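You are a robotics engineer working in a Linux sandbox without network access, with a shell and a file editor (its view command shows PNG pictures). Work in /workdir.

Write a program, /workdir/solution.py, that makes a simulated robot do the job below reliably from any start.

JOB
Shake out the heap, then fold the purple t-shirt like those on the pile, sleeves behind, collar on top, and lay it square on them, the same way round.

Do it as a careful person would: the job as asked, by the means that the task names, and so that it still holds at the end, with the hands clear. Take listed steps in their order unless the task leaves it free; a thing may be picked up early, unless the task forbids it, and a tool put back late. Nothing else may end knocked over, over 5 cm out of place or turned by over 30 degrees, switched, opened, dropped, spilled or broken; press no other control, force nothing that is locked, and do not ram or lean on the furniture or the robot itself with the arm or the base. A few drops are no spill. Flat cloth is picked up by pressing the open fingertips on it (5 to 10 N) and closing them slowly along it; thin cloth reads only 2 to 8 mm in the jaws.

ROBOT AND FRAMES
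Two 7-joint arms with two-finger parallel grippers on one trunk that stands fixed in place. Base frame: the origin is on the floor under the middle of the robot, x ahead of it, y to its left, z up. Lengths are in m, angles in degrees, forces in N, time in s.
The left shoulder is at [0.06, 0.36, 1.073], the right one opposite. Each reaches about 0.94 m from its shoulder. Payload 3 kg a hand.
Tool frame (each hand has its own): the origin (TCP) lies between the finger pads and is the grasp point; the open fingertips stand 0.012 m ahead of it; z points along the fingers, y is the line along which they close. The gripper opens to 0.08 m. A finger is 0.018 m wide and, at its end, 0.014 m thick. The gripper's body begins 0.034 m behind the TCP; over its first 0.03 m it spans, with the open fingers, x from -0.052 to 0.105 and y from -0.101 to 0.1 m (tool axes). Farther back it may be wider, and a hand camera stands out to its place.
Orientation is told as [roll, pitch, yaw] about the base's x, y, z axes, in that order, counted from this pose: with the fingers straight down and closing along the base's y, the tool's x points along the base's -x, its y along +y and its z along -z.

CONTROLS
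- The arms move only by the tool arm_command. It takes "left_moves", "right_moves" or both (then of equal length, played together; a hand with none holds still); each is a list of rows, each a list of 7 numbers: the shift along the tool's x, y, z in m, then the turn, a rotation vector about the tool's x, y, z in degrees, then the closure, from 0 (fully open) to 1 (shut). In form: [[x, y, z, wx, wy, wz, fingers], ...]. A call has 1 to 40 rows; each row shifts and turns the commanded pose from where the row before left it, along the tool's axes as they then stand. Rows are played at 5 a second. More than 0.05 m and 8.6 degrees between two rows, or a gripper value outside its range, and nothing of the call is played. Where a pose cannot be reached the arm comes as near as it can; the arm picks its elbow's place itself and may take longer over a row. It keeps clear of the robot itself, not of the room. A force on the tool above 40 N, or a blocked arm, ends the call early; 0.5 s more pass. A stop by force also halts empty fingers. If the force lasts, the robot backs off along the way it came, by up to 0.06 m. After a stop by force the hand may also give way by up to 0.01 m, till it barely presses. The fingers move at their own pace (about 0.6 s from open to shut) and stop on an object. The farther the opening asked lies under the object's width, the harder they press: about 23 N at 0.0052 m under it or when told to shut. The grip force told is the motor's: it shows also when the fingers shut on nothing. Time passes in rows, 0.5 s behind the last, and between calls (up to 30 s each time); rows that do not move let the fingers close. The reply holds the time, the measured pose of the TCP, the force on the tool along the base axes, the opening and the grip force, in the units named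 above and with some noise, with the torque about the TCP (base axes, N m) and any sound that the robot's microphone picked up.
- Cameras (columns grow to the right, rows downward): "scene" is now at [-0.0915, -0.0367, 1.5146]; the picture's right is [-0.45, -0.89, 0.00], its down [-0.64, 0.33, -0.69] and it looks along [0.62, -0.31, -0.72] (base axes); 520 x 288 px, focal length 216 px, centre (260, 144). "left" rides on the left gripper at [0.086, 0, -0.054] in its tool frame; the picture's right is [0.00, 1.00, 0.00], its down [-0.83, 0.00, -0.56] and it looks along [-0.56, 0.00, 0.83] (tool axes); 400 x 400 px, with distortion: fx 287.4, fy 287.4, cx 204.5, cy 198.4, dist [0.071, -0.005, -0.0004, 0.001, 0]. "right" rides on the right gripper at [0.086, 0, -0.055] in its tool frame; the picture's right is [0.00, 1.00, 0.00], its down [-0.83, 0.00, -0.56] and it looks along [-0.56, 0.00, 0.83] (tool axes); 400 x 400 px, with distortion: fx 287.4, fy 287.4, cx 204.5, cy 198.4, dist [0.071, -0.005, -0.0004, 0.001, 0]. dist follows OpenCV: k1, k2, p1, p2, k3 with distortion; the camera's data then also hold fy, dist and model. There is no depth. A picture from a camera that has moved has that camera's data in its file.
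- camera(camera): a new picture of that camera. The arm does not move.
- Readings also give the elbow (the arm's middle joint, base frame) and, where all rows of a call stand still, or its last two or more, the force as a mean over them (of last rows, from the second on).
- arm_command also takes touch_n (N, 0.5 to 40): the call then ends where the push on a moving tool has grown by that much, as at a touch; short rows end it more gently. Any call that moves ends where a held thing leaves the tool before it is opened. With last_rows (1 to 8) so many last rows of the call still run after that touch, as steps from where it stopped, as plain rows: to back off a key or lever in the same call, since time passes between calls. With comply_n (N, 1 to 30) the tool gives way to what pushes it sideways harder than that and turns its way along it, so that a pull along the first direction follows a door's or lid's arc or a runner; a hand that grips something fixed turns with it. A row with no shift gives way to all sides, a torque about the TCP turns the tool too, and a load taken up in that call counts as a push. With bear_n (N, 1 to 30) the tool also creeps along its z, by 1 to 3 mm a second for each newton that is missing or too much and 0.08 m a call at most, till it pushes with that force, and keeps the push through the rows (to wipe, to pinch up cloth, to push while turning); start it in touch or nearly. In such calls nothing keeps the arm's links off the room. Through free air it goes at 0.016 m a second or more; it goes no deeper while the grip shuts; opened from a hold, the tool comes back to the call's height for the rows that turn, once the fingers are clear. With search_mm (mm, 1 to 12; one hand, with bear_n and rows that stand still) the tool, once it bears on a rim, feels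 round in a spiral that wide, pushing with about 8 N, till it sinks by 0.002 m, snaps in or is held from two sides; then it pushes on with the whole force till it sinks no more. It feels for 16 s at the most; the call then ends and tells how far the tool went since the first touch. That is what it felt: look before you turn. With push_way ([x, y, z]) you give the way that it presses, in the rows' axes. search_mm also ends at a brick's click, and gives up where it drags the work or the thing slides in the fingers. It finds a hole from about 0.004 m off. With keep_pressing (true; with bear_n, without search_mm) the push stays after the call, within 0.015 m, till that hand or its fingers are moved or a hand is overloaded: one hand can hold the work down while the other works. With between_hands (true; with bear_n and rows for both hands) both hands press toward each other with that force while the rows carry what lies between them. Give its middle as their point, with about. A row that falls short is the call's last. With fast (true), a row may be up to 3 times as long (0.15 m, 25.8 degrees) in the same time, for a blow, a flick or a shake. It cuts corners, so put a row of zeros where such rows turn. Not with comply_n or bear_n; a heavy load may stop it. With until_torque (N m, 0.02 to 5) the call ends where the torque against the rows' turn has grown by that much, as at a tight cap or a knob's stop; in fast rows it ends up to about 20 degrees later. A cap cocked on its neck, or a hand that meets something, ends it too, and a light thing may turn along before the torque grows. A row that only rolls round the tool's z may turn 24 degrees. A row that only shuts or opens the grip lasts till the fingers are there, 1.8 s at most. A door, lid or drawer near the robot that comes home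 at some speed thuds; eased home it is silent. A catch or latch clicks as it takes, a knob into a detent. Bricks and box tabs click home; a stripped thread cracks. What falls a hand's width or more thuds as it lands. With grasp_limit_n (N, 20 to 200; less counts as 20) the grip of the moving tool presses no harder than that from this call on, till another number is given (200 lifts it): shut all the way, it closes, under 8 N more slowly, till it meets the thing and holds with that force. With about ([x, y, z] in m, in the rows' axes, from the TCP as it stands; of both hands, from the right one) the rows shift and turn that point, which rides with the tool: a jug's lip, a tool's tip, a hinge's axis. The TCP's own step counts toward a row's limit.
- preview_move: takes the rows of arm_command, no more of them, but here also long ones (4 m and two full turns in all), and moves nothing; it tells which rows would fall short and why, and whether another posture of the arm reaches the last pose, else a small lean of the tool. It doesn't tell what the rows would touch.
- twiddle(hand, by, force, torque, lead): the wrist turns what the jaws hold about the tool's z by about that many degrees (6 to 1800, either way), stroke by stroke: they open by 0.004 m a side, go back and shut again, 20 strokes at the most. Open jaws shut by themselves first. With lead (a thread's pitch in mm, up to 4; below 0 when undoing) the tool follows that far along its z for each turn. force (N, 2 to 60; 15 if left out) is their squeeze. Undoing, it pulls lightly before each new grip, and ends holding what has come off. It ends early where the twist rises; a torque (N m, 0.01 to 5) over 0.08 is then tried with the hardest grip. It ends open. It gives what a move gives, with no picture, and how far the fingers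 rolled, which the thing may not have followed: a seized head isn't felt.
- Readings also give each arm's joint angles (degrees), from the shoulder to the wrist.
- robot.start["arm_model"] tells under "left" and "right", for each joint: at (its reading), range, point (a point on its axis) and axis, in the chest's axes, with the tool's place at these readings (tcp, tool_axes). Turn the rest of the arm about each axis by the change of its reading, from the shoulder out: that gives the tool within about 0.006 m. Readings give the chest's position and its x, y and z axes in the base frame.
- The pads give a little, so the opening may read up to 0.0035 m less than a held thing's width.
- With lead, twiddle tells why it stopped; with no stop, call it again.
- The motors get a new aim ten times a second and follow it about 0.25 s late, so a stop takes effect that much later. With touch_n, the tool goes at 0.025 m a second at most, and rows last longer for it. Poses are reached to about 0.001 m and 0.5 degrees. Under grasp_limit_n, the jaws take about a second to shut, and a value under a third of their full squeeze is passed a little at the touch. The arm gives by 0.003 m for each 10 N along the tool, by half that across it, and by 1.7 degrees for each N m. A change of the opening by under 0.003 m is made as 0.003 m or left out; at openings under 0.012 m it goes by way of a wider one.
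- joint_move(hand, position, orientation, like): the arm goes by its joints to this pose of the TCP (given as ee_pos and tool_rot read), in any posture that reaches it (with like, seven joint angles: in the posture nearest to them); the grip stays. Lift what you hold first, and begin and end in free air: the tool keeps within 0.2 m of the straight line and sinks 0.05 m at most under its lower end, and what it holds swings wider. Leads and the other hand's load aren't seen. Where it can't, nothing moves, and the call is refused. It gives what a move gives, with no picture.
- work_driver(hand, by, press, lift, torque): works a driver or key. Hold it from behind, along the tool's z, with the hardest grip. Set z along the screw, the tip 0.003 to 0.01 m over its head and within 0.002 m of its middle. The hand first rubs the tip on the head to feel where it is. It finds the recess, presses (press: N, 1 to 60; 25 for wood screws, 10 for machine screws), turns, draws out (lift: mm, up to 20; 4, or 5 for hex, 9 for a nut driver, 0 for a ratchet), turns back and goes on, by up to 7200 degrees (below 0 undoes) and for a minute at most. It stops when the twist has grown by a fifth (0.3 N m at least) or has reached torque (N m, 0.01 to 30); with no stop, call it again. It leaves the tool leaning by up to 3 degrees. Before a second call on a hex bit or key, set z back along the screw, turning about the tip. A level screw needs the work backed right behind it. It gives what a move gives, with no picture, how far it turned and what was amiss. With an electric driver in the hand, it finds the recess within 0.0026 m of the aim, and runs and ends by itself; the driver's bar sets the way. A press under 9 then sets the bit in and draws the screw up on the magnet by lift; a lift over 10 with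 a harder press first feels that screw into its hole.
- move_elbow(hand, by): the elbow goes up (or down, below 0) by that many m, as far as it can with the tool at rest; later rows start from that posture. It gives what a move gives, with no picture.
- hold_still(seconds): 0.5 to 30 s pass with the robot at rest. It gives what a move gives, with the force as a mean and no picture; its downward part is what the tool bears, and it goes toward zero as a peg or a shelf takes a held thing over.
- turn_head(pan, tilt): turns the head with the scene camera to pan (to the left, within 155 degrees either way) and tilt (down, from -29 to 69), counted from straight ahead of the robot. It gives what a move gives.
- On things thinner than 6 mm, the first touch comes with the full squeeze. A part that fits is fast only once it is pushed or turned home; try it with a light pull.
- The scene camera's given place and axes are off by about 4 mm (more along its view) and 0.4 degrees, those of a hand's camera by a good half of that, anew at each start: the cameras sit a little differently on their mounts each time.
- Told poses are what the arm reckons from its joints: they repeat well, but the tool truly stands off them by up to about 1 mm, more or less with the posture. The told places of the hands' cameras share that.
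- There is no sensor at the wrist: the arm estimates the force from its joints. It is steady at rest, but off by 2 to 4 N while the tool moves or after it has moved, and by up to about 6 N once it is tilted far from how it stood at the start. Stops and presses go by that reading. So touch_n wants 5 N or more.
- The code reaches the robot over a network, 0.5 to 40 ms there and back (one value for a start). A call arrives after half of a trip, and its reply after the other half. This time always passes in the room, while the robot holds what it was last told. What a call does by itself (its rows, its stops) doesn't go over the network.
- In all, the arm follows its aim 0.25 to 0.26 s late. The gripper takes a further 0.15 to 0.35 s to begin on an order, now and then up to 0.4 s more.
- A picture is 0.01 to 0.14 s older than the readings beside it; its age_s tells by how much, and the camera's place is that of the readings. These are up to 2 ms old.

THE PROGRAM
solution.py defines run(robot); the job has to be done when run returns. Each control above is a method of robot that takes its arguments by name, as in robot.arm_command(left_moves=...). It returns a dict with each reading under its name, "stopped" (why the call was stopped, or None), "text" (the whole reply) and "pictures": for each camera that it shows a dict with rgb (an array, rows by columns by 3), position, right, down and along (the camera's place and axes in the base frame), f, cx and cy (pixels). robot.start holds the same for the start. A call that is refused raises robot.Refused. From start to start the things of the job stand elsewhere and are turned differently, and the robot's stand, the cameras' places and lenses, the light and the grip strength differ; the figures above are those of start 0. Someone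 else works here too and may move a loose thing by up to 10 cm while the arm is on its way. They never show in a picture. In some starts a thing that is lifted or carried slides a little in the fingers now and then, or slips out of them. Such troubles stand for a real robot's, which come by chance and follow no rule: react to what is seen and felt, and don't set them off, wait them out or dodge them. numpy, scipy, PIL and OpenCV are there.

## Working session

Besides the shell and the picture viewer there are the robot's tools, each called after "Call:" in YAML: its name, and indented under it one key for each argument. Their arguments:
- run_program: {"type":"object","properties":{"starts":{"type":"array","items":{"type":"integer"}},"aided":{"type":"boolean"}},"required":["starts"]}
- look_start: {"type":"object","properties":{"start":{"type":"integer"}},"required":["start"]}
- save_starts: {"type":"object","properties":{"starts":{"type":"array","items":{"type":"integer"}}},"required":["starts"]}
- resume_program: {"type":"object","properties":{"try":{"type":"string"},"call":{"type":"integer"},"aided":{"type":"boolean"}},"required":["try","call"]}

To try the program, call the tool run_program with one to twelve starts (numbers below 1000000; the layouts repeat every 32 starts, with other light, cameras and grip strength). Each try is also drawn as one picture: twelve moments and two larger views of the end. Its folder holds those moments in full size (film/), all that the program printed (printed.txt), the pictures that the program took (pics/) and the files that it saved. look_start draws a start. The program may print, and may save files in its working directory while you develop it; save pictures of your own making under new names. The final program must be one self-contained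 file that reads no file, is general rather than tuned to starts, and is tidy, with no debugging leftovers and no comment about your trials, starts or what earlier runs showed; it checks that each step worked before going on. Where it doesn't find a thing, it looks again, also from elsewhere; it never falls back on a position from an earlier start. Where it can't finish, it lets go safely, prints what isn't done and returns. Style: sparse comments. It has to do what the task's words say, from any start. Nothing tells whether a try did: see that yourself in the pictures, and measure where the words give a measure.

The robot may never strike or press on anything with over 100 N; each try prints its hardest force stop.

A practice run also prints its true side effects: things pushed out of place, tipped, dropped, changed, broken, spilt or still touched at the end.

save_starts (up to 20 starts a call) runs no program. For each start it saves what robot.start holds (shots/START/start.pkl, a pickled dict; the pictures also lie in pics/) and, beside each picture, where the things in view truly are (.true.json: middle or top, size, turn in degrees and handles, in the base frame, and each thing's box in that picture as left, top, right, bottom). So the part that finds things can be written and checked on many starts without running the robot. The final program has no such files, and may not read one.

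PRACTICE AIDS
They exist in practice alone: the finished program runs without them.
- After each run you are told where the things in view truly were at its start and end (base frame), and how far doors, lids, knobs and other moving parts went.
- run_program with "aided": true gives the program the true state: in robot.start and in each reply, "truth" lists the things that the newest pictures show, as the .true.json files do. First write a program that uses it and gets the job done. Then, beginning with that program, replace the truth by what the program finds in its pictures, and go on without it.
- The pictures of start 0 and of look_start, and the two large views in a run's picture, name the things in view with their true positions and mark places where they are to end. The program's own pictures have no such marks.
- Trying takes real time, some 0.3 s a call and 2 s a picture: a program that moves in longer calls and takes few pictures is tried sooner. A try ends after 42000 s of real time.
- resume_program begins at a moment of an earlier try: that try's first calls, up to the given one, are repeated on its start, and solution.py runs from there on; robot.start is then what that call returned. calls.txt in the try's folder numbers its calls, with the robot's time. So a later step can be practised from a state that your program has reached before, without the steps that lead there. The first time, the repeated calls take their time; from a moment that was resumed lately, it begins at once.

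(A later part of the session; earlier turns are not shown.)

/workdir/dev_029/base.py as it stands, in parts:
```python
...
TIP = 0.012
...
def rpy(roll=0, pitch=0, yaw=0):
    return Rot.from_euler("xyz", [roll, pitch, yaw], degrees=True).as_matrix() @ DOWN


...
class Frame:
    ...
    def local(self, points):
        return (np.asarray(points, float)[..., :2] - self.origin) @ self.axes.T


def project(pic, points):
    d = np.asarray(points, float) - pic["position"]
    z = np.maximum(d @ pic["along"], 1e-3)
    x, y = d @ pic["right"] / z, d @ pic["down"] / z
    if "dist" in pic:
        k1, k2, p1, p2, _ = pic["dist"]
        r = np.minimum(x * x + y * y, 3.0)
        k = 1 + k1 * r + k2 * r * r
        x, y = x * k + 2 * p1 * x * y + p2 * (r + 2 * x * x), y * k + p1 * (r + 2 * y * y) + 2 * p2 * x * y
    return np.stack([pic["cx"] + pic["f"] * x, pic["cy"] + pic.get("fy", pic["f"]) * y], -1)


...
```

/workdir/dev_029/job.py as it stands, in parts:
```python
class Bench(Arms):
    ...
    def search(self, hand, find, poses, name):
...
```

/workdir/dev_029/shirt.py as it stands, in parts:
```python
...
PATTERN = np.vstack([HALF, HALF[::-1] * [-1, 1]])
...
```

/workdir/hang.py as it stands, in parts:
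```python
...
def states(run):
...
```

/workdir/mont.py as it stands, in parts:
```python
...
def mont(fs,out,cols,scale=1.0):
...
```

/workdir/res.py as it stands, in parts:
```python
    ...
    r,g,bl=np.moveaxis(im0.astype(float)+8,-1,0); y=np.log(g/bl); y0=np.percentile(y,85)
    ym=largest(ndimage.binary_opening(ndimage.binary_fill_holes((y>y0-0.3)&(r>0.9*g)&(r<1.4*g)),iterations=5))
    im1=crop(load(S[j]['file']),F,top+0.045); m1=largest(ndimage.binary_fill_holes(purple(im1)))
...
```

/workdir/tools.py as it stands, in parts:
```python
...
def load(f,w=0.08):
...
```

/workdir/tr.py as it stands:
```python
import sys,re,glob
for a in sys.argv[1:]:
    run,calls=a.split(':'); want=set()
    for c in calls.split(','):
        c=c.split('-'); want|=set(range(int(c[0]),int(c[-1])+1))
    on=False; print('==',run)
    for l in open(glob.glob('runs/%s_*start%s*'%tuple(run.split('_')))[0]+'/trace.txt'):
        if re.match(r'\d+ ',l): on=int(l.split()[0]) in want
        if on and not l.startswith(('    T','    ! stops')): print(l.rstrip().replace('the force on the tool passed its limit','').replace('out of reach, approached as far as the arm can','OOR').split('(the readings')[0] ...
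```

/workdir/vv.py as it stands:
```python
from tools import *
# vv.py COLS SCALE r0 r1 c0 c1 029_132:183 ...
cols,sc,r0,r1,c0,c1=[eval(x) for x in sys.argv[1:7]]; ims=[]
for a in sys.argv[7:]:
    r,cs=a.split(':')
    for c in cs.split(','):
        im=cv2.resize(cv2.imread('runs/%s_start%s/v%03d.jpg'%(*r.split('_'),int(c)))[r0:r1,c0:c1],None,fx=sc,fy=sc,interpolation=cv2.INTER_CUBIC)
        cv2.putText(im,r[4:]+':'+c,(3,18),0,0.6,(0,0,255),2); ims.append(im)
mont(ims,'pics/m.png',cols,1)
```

View /workdir/pics/m.png

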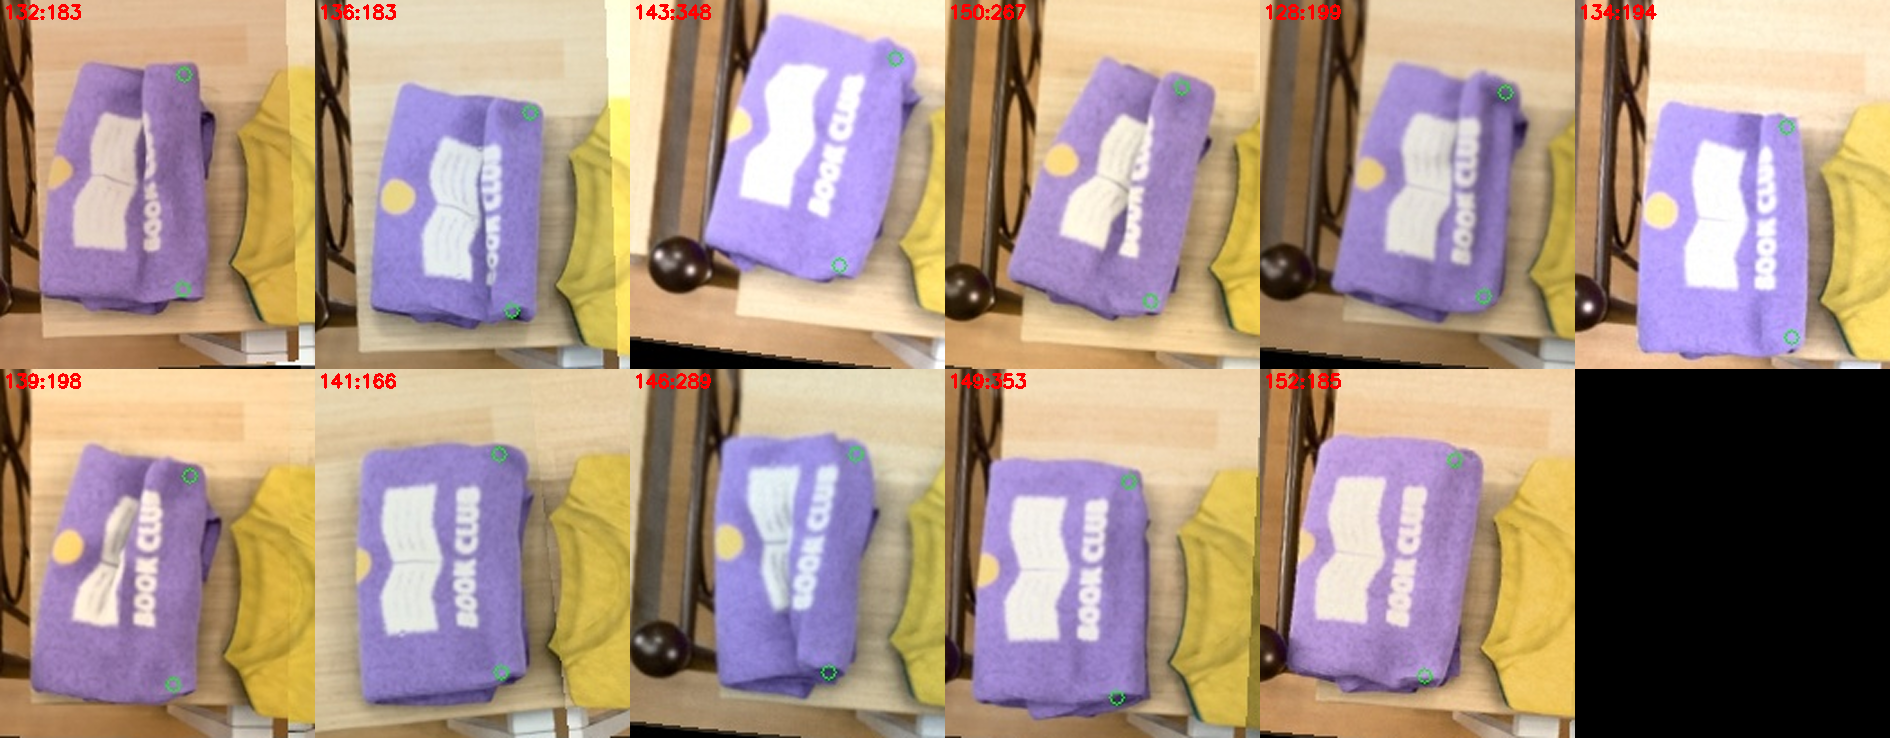

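```bash
cd /workdir && python3 tr.py 029_136:121-125 029_143:97-101 029_146:140-144 | cut -c1-110 | grep -v '^    r\|^    T'; cat jaws.py; python3 jaws.py 029 2>&1 | tail -40; python3 vv.py 7 1.8 200 390 160 305 029_136:121 029_143:97,301 029_146:140,238 029_128:151 029_132:136 029_134:140 029_139:148 029_141:113 029_149:299 029_150:211 029_152:135
```

```text
== 029_136
121 224.9 look<glance<fold_across ['scene']
122 228.6 pinch<take_end<fold_across 17:08:33
    l [0.4683,0.0686,0.7657] [-0,-12,-56] F [-0.8,1.4,2] w 0.0447 0.0 e [0.25,0.25,1.31] q [25,28,10,141,9,-0,
123 231.1 grip<gather<pinch 17:09:52
    l [0.4687,0.0686,0.7614] [-0,-12,-56] F [-2.1,0.1,1] w 0.0 26.6 e [0.26,0.25,1.31] q [26,29,10,141,9,-1,-3
# TROUBLE second pinch [left]
124 233.2 pinch<take_end<fold_across 17:11:08
    l [0.4663,0.0688,0.7631] [0,-12,-56] F [1.1,0,1.5] w 0.0449 0.0 e [0.26,0.25,1.31] q [25,29,10,141,9,-1,-3
125 237.0 grip<gather<pinch 17:13:38
    l [0.4683,0.0679,0.7584] [0,-12,-56] F [0.5,2.4,7.6] w 0.0021 29.9 e [0.26,0.25,1.31] q [27,30,9,140,9,-1,
# corners Frame([0.5902,-0.2484],1.9) [[-0.1119,-0.3198],[0.1101,-0.3155]]
== 029_143
97 182.5 look<glance<fold_across ['scene']
98 186.9 pinch<take_end<fold_across 16:55:20
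    l [0.4923,-0.0043,0.7589] [-0,-12,-64] F [-0.9,-0.6,-0.9] w 0.0441 0.1 e [0.26,0.21,1.29] q [35,34,6,128,1
99 189.4 grip<gather<pinch 16:57:02
    l [0.4932,-0.0066,0.7513] [-0,-12,-64] F [0.9,0.2,4.7] w 0.0 29.8 e [0.26,0.21,1.28] q [36,36,6,127,15,7,-
# TROUBLE second pinch [left]
100 191.6 pinch<take_end<fold_across 16:58:19
    l [0.4924,-0.0033,0.7542] [-0,-12,-64] F [-1.3,0.1,1.4] w 0.0449 0.1 e [0.26,0.21,1.28] q [35,35,6,128,15,
101 194.9 grip<gather<pinch 17:00:23
    l [0.4949,-0.005,0.751] [0,-12,-64] F [-0.7,2.2,9.6] w 0.0 28.9 e [0.26,0.21,1.28] q [35,36,6,127,15,6,-39
# TROUBLE the left hand holds nothing
== 029_146
140 254.9 look<glance<fold_across ['scene']
141 258.5 pinch<take_end<fold_across 17:23:26
    l [0.4808,0.0105,0.7583] [-0,-12,-61] F [-0.6,0,1.5] w 0.0449 0.0 e [0.26,0.23,1.29] q [31,33,8,132,6,4,-2
142 261.1 grip<gather<pinch 17:25:27
    l [0.4818,0.0094,0.7503] [-0,-12,-61] F [-1.3,1,3] w 0.0 22.1 e [0.26,0.22,1.29] q [31,35,8,131,6,4,-29]
# TROUBLE second pinch [left]
143 263.2 pinch<take_end<fold_across 17:26:52
    l [0.4831,0.0121,0.7549] [-0,-12,-61] F [-0.4,0,0.8] w 0.0449 0.1 e [0.26,0.23,1.29] q [30,34,9,131,5,4,-2
144 266.6 grip<gather<pinch 17:29:22
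    l [0.4858,0.0121,0.7525] [0,-12,-61] F [2.4,2.9,10.2] w 0.0 21.9 e [0.27,0.22,1.29] q [31,34,8,131,5,4,-29
# TROUBLE the left hand holds nothing
import re,glob,sys
pat=sys.argv[1]
for run in sorted(sum((glob.glob('runs/%s*'%r) for r in sys.argv[2:]),[])):
    C=re.findall(r'\n(\d+) (\S+) (\S+)[^\n]*\n    l (\S+) \S+ F (\S+) w (\S+) (\S+)[^\n]*\n    r (\S+) \S+ F (\S+) w (\S+) (\S+)',open(run+'/trace.txt').read())
    m=re.search(r'# survey (\S+)',open(run+'/trace.txt').read()); top=float(m[1]) if m else 0.7487
    for i,c in enumerate(C):
        if c[2].startswith('grip<pinch') and re.search(pat,c[2]):
            k=3 if 'squeeze' in C[i+1][2] else 2; out=''
            for o in (3,7):
                if float(C[i-1][o+2])>0.02: out+='  | z%2.0f '%(1000*(eval(c[o])[2]-top-0.012))+' '.join('%.1f/%-2.0f'%(1000*float(d[o+2]),float(d[o+3])) for d in C[i:i+k])
            print(run[5:].replace('_start','/'),c[0],c[2][11:],out)
```

View /workdir/pics/m.png

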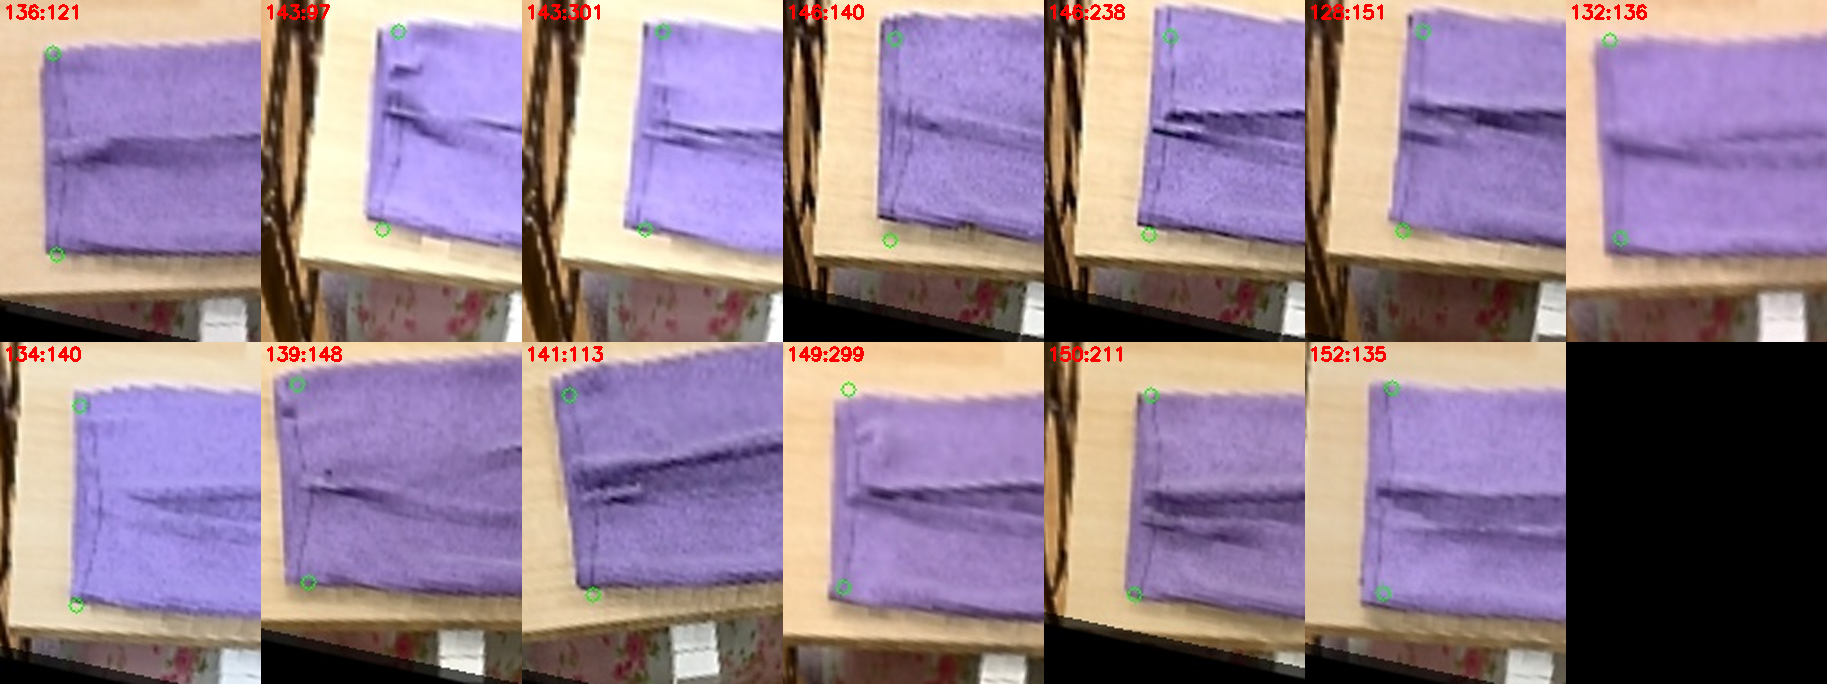

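```bash
cd /workdir && cat > feet.py <<'E'
from hang import *
# feet.py PATTERN HAND RUNS...
pat,hand=sys.argv[1:3]; out=[]
for run in sorted(sum((glob.glob('runs/%s*'%r) for r in sys.argv[3:]),[])):
    txt=open(run+'/trace.txt').read(); S=states(run); top=S[-1]['top']
    C=re.findall(r'\n(\d+) (\S+) (\S+)[^\n]*\n    l (\S+) (\S+) F (\S+) w (\S+) (\S+)[^\n]*\n    r (\S+) (\S+) F (\S+) w (\S+) (\S+)',txt)
    o=3 if hand=='l' else 8
    for i,c in enumerate(C):
        if c[2].startswith('grip<gather') and re.search(pat,C[i-1][2]) and 0.03<float(C[i-1][o+3])<0.075 and 'gather' not in C[i-2][2]:
            w=float((C[i+1] if C[i+1][2].startswith('gather') else c)[o+3]); 
            if w>0.03: continue
            R=rpy(*eval(C[i-1][o+1])); p=np.array(eval(C[i-1][o]))+TIP*R[:,2]; z=eval(c[o])[2]+TIP*R[2,2]-0.009*abs(R[2,0])-top; op=float(C[i-1][o+3])
            V=[s for s in S if s['call']<int(c[0]) and 'view' in s['where']]; V=[s for s in V[-2:] if s['call']>=V[-1]['call']-1]
            pic=min((load(s['file']) for s in V),key=lambda q:np.linalg.norm(q['position']-p))
            X,Y=np.meshgrid(np.linspace(0.07,-0.07,200),np.linspace(0.07,-0.07,200),indexing='ij')
            uv=project(pic,np.dstack([X+p[0],Y+p[1],X*0+top+0.004+1.5*max(z,0)])).astype(np.float32)
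            im=cv2.remap(pic['rgb'][...,::-1],uv[...,0],uv[...,1],cv2.INTER_CUBIC)
            for s in(1,-1):
                q=np.array([R@[x,s*(op/2+y),0] for x,y in((-.009,0),(.009,0),(.009,.014),(-.009,.014))])
                cv2.polylines(im,[(100-q[:,1::-1]/0.0007).astype(np.int32)],True,(0,255,0),1)
            w2=float(C[min(i+2,len(C)-1) if C[i+1][2].startswith('gather') else i+1][o+3])
            cv2.putText(im,'%s w%.1f>%.1f z%.0f'%(run.split('start')[1],1000*w,1000*w2*(w2<0.02),1000*z),(2,14),0,0.5,(0,0,255),2); out.append((w,im))
out.sort(key=lambda x:x[0]); mont([x[1] for x in out[:45]],'pics/m%s.png'%os.environ.get('O',''),9,1)
E
O=1 python3 feet.py fold_across l 027 028 029; O=2 python3 feet.py fold_across r 027 028 029;  O=3 python3 feet.py stack r 027 028 029; O=4 python3 feet.py stack l 027 028 029; python3 -c "
import cv2,numpy as np
cv2.imwrite('pics/m.png',np.vstack([cv2.imread('pics/m%d.png'%i) for i in (1,2,3,4)]))"
```

```text
(no output)
```

View /workdir/pics/m.png

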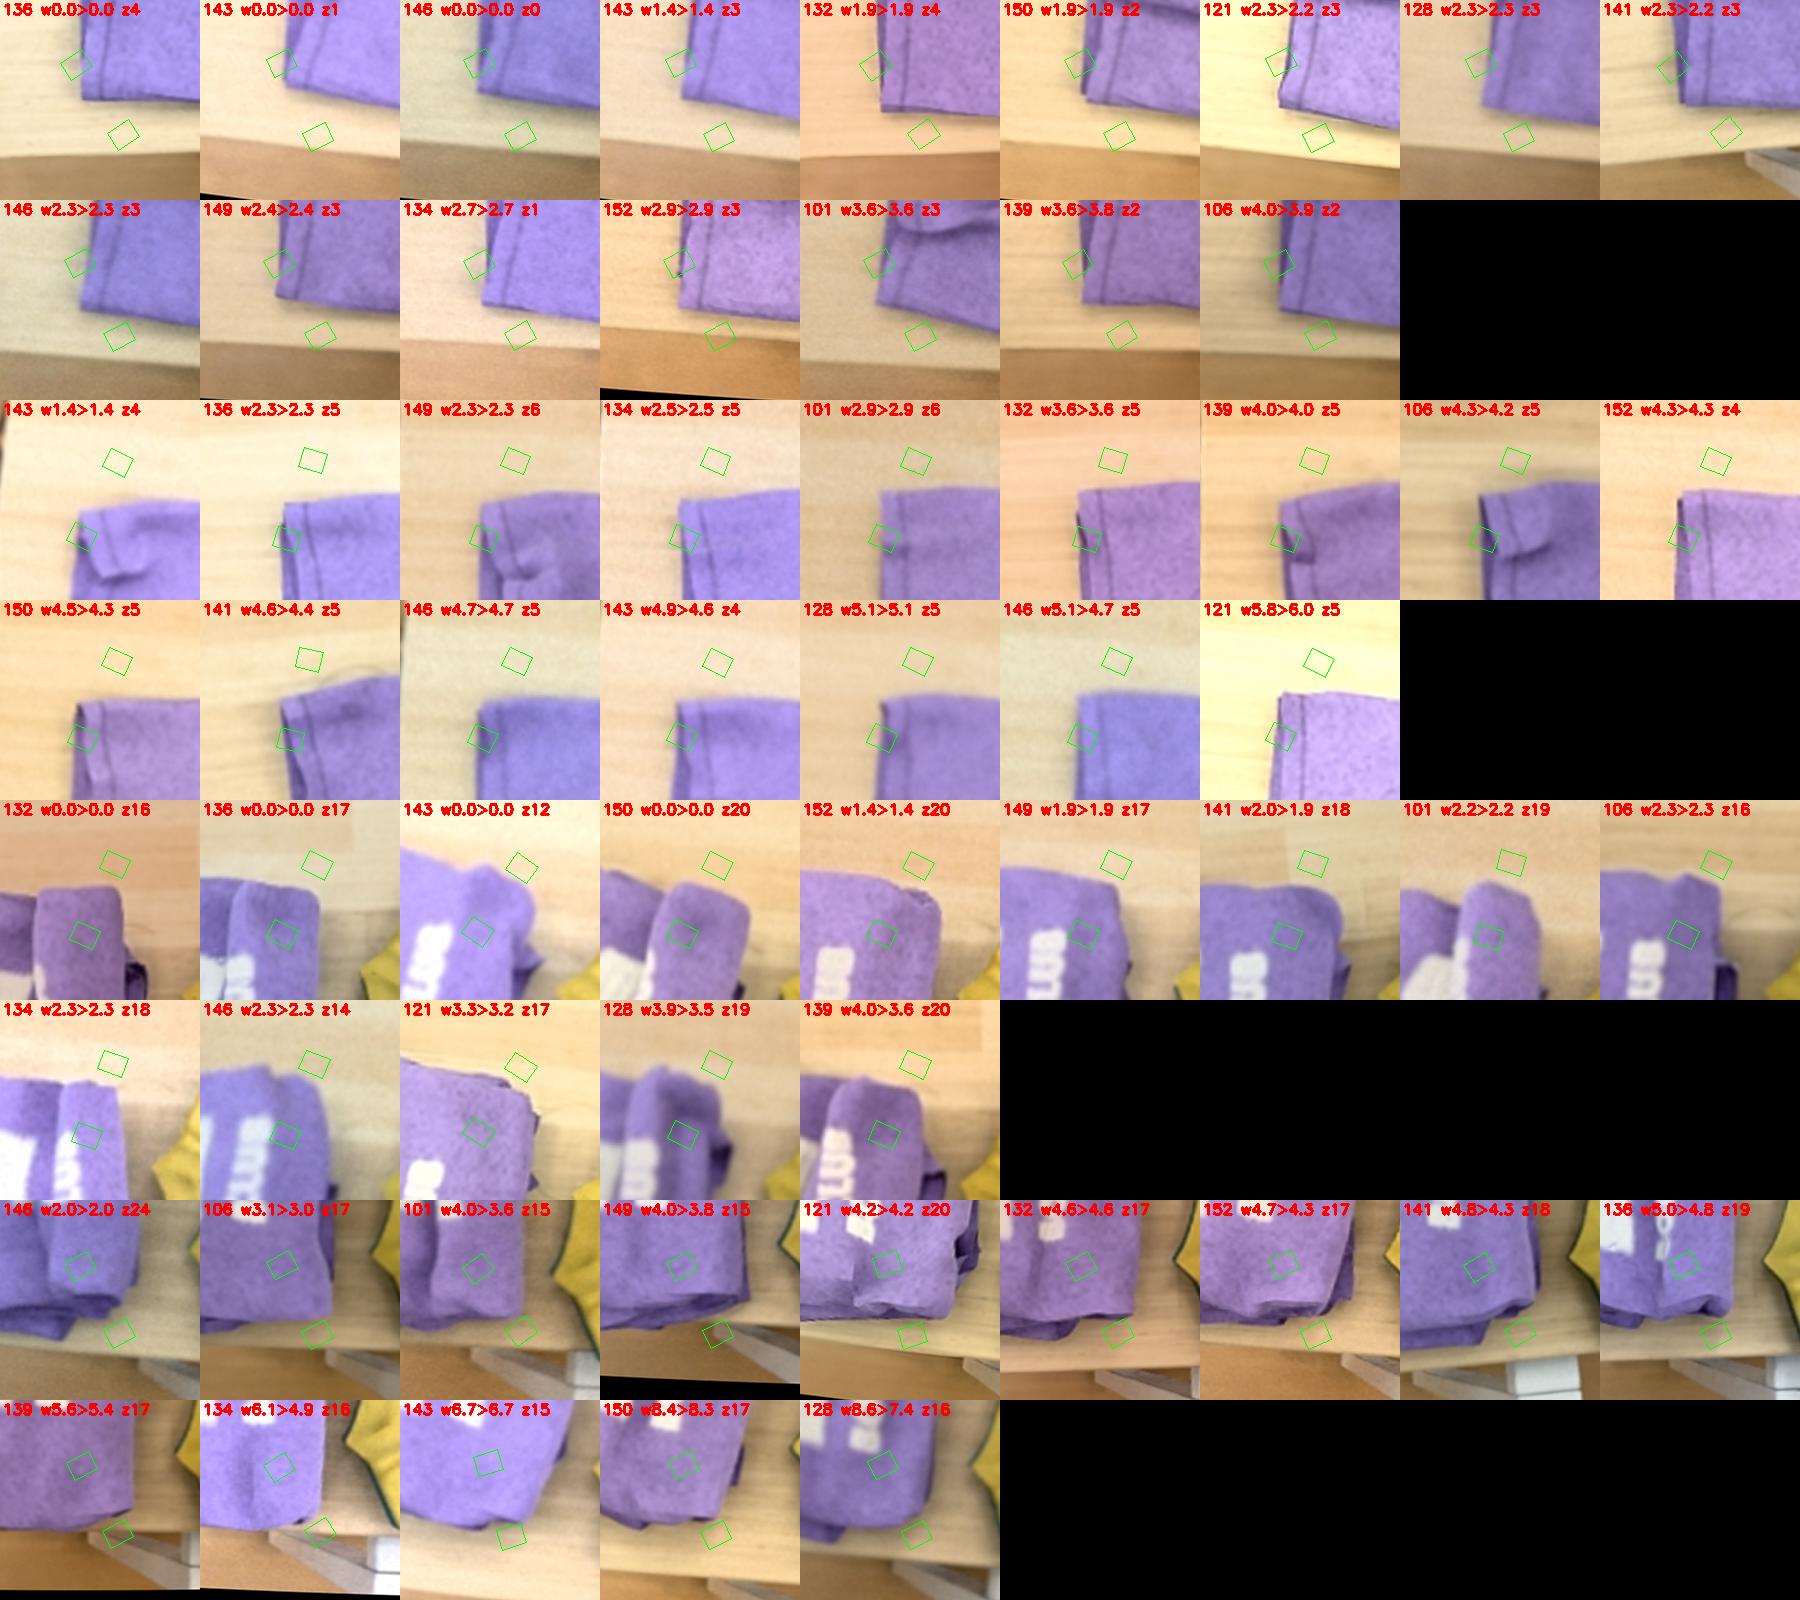

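```bash
cd /workdir && python3 res.py 029_128 029_134 029_139 029_141 029_146 029_149 029_152
```

```text
029_128 (left right fold collar) pile [-200  144 -199  181] | shirt extreme [67 20 23 -7] median [ 26.  12.   3. -10.] | size [344 380] [297 350] end [291 346]Traceback (most recent call last):
  File "/workdir/res.py", line 25, in <module>
    print(a,'(left right fold collar) pile',ext(ym),'| shirt extreme',ext(m1)-ext(ym),'median',mid(m1)-mid(ym),'| size',np.diff(ext(ym))[::2],np.diff(ext(m1))[::2],'end',np.diff(ext(m2))[::2])
                                                                                                                                                                                  ~~~^^^^
  File "/workdir/res.py", line 10, in ext
    r,c=np.nonzero(m); return np.array([c.min()-200,c.max()-200,240-r.max(),240-r.min()])
                                        ~~~~~^^
    return umr_minimum(a, axis, None, out, keepdims, initial, where)
ValueError: zero-size array to reduction operation minimum which has no identity
```

View /workdir/pics/m.png

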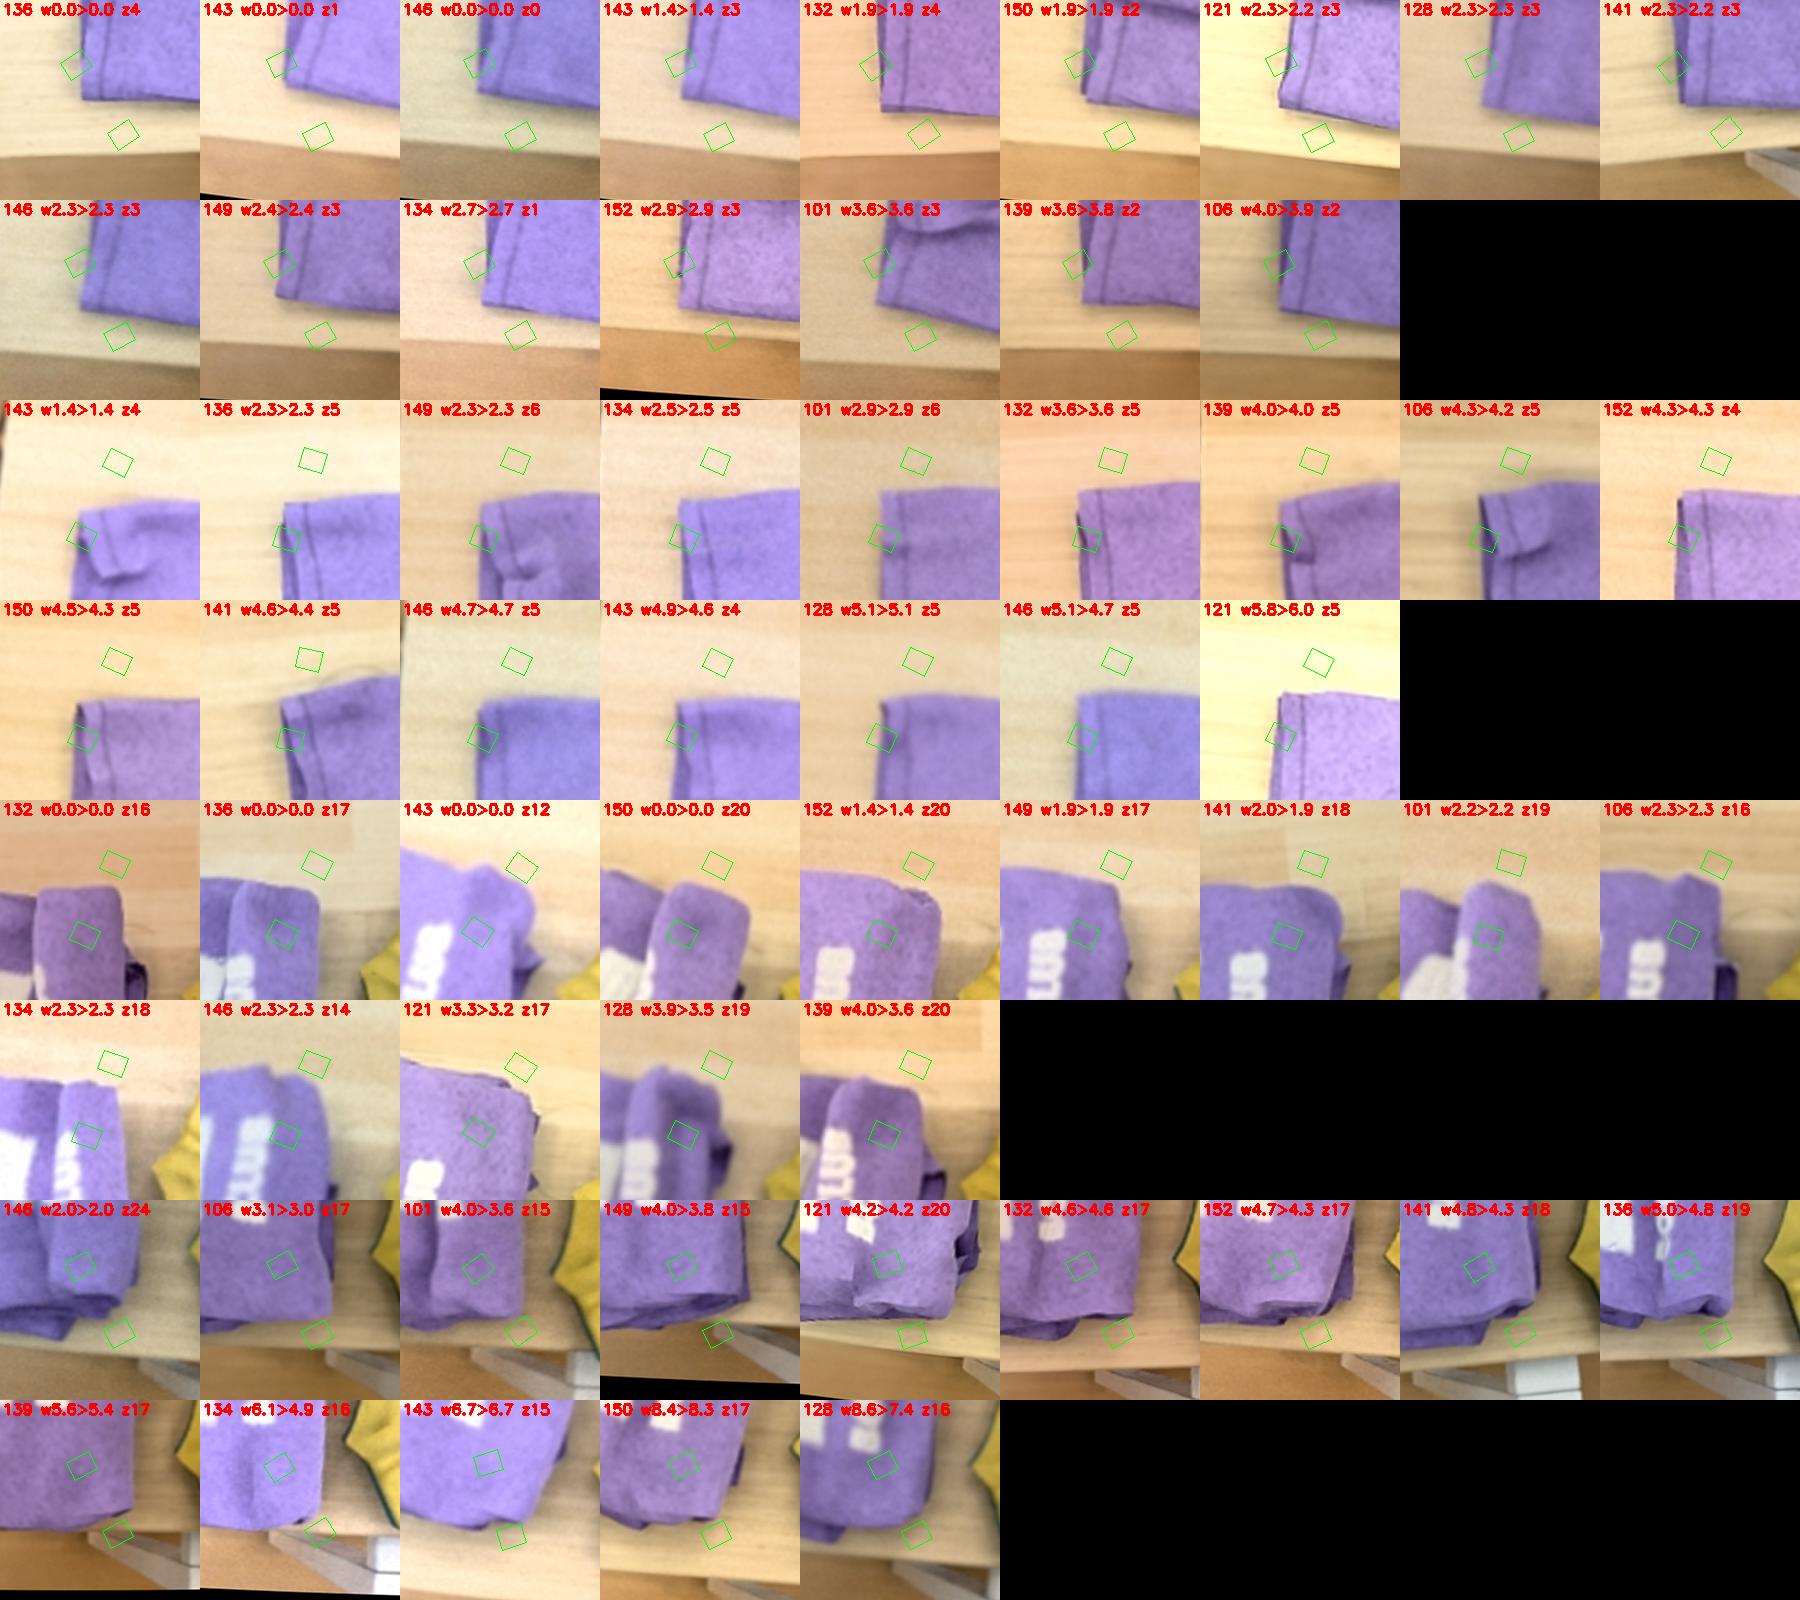

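```bash
cd /workdir && python3 - <<'E'
s=open('res.py').read()
s=s.replace("    r,c=np.nonzero(m); return","    if not m.any(): return np.zeros(4,int)\n    r,c=np.nonzero(m); return")
s=s.replace("(r<1.4*g)),iterations=5))","(r<1.4*g)&(np.log(r/g)<0.4*y)&(abs(np.arange(400)-200)<146)),iterations=5))")
open('res.py','w').write(s)
E
python3 res.py 029_128 029_134 029_139 029_141 029_146 029_149 029_152
```

```text
029_128 (left right fold collar) pile [-139  144 -178  181] | shirt extreme [ 6 20  2 -7] median [ 16.  12.   3. -10.] | size [283 359] [297 350] end [291 346]
029_134 (left right fold collar) pile [-139  145 -181  182] | shirt extreme [-22  -2  -1   5] median [-16.  -7.   9.   5.] | size [284 363] [304 369] end [0 0]
029_139 (left right fold collar) pile [-139  143 -179  180] | shirt extreme [ -5   9 -13   3] median [ -4.   6.  -2. -12.] | size [282 359] [296 375] end [294 367]
029_141 (left right fold collar) pile [-141  143 -178  180] | shirt extreme [-4  3  2 12] median [-3.  2.  4. 17.] | size [284 358] [291 368] end [282 357]
029_146 (left right fold collar) pile [-143  145 -180  183] | shirt extreme [-4 11 25  9] median [ 2.  6. 25. -1.] | size [288 363] [303 347] end [286 348]
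029_149 (left right fold collar) pile [-139  143 -177  180] | shirt extreme [-24   6 -13  10] median [-20.  -9.  -3.   7.] | size [282 357] [312 380] end [3 2]
029_152 (left right fold collar) pile [-136  143 -176  180] | shirt extreme [-12  -7  -7  12] median [-11.  -9.  -3.  12.] | size [279 356] [284 375] end [278 365]
```

View /workdir/pics/m.png

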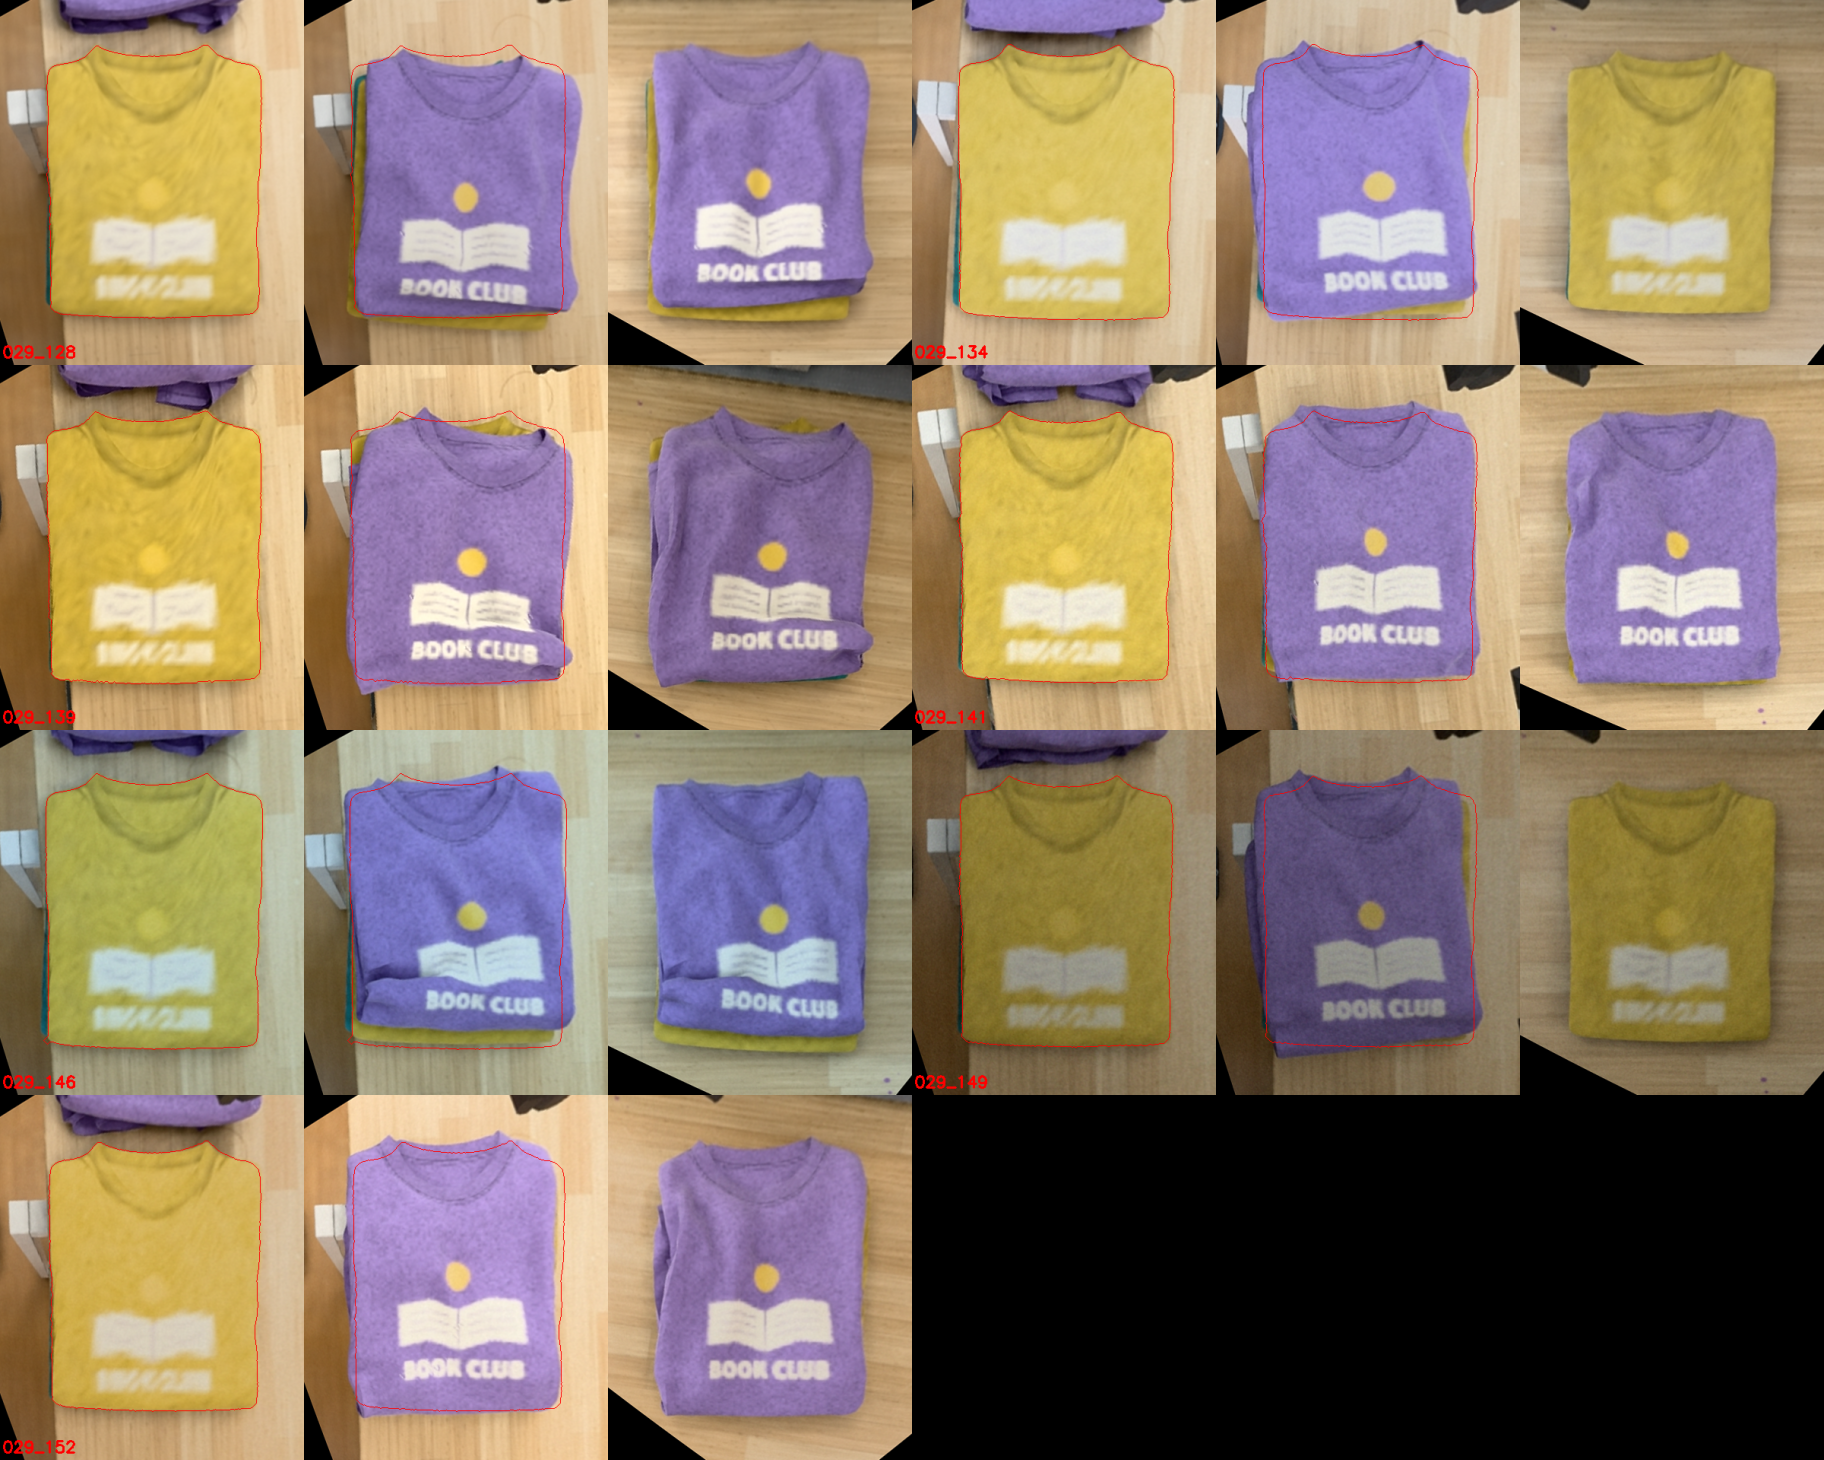

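```bash
cd /workdir && cat > t15.py <<'E'
from hang import *
import tools; tools.dbg=lambda *a:None
ims=[]
for run in sorted(sum((glob.glob('runs/%s*'%r) for r in sys.argv[1:]),[])):
    S=states(run); txt=open(run+'/trace.txt').read()
    for i,s in enumerate(S):
        if 'glance<double_back' in s['where']:
            t=txt[txt.index('\n%d '%(s['call']-3)):]
            F=eval(re.search(r'# corners (\S+)',t)[1]); dr=float(re.search(r'# drawn (\S+)',t)[1])
            m=re.search(r'\n%d .*\n    l (\S+).*\n    r (\S+)'%(s['call']+1),t); e=(np.array(eval(m[1]))+eval(m[2]))/2
            h=F.local((s['l']+s['r'])/2)[1]; n=S[i+2]; p=S[i-1]
            print(run[-3:],'w %.1f %.1f'%(1000*s['lw'],1000*s['rw']),'drawn %.3f'%dr,'true neck %.3f'%(F.local(s['T'][4])[1]-h),'z %.3f'%(s['T'][4,2]-s['top']),'hem-neck before',(F.local(p['T'][:2])[:,1]-F.local(p['T'][4])[1]).round(3),'drawn',(F.local(s['T'][:2])[:,1]-F.local(s['T'][4])[1]).round(3),
              'neck-end %.3f'%(F.local(n['T'][4])[1]-F.local(e)[1]),'neck moved',(F.local(n['T'][4])-F.local(s['T'][4])).round(3),'lat %.3f'%(F.local(s['T'][4])-F.local(p['T'][4]))[0])
            pic=load(s['file']); c=project(pic,s['T'][4]).astype(int); im=cv2.resize(pic['rgb'][c[1]-80:c[1]+40,max(c[0]-110,0):max(c[0]-110,0)+140,::-1],None,fx=2.6,fy=2.6,interpolation=cv2.INTER_CUBIC)
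            cv2.putText(im,run[-3:],(3,20),0,0.7,(0,0,255),2); ims.append(im)
mont(ims,'pics/m.png',5,1)
E
python3 t15.py 028 029
```

```text
101 w 4.0 4.7 drawn 0.230 true neck 0.191 z 0.003 hem-neck before [0.045 0.026] drawn [0.027 0.032] neck-end 0.002 neck moved [-0.001  0.01 ] lat -0.002
106 w 3.8 2.3 drawn 0.220 true neck 0.178 z 0.002 hem-neck before [-0.011  0.04 ] drawn [0.034 0.041] neck-end -0.002 neck moved [-0.001  0.007] lat -0.010
121 w 4.3 3.3 drawn 0.204 true neck 0.192 z 0.002 hem-neck before [ 0.022 -0.006] drawn [ 0.015 -0.005] neck-end 0.023 neck moved [0.001 0.004] lat 0.001
128 w 4.3 4.3 drawn 0.224 true neck 0.184 z 0.001 hem-neck before [0.045 0.02 ] drawn [0.039 0.024] neck-end 0.005 neck moved [0.001 0.014] lat -0.005
132 w 3.4 3.6 drawn 0.208 true neck 0.192 z 0.002 hem-neck before [-0.001  0.016] drawn [-0.001  0.023] neck-end 0.026 neck moved [0.001 0.013] lat -0.002
134 w 4.9 4.0 drawn 0.231 true neck 0.194 z 0.003 hem-neck before [ 0.024 -0.002] drawn [ 0.02  -0.003] neck-end 0.007 neck moved [-0.004  0.012] lat -0.006
136 w 3.8 3.6 drawn 0.225 true neck 0.184 z 0.001 hem-neck before [0.025 0.016] drawn [0.025 0.017] neck-end 0.005 neck moved [0.    0.017] lat -0.005
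139 w 4.4 4.4 drawn 0.213 true neck 0.177 z 0.002 hem-neck before [0.034 0.039] drawn [0.028 0.04 ] neck-end 0.010 neck moved [-0.002  0.015] lat 0.001
141 w 3.8 2.6 drawn 0.226 true neck 0.193 z 0.006 hem-neck before [0.031 0.023] drawn [0.024 0.024] neck-end 0.008 neck moved [0.002 0.01 ] lat -0.016
143 w 4.3 2.9 drawn 0.207 true neck 0.189 z 0.002 hem-neck before [0.02  0.007] drawn [0.018 0.012] neck-end 0.015 neck moved [-0.001  0.002] lat -0.011
146 w 6.6 2.3 drawn 0.204 true neck 0.178 z 0.002 hem-neck before [0.029 0.007] drawn [0.027 0.013] neck-end 0.010 neck moved [0.002 0.004] lat -0.037
149 w 4.1 2.4 drawn 0.218 true neck 0.187 z 0.002 hem-neck before [ 0.04  -0.016] drawn [ 0.03  -0.016] neck-end 0.010 neck moved [0.001 0.009] lat -0.015
150 w 3.6 3.9 drawn 0.227 true neck 0.193 z 0.002 hem-neck before [0.028 0.005] drawn [0.024 0.008] neck-end 0.015 neck moved [0.005 0.018] lat -0.010
152 w 4.0 3.2 drawn 0.215 true neck 0.189 z 0.006 hem-neck before [0.031 0.011] drawn [0.03  0.013] neck-end 0.007 neck moved [-0.001  0.002] lat -0.007
```

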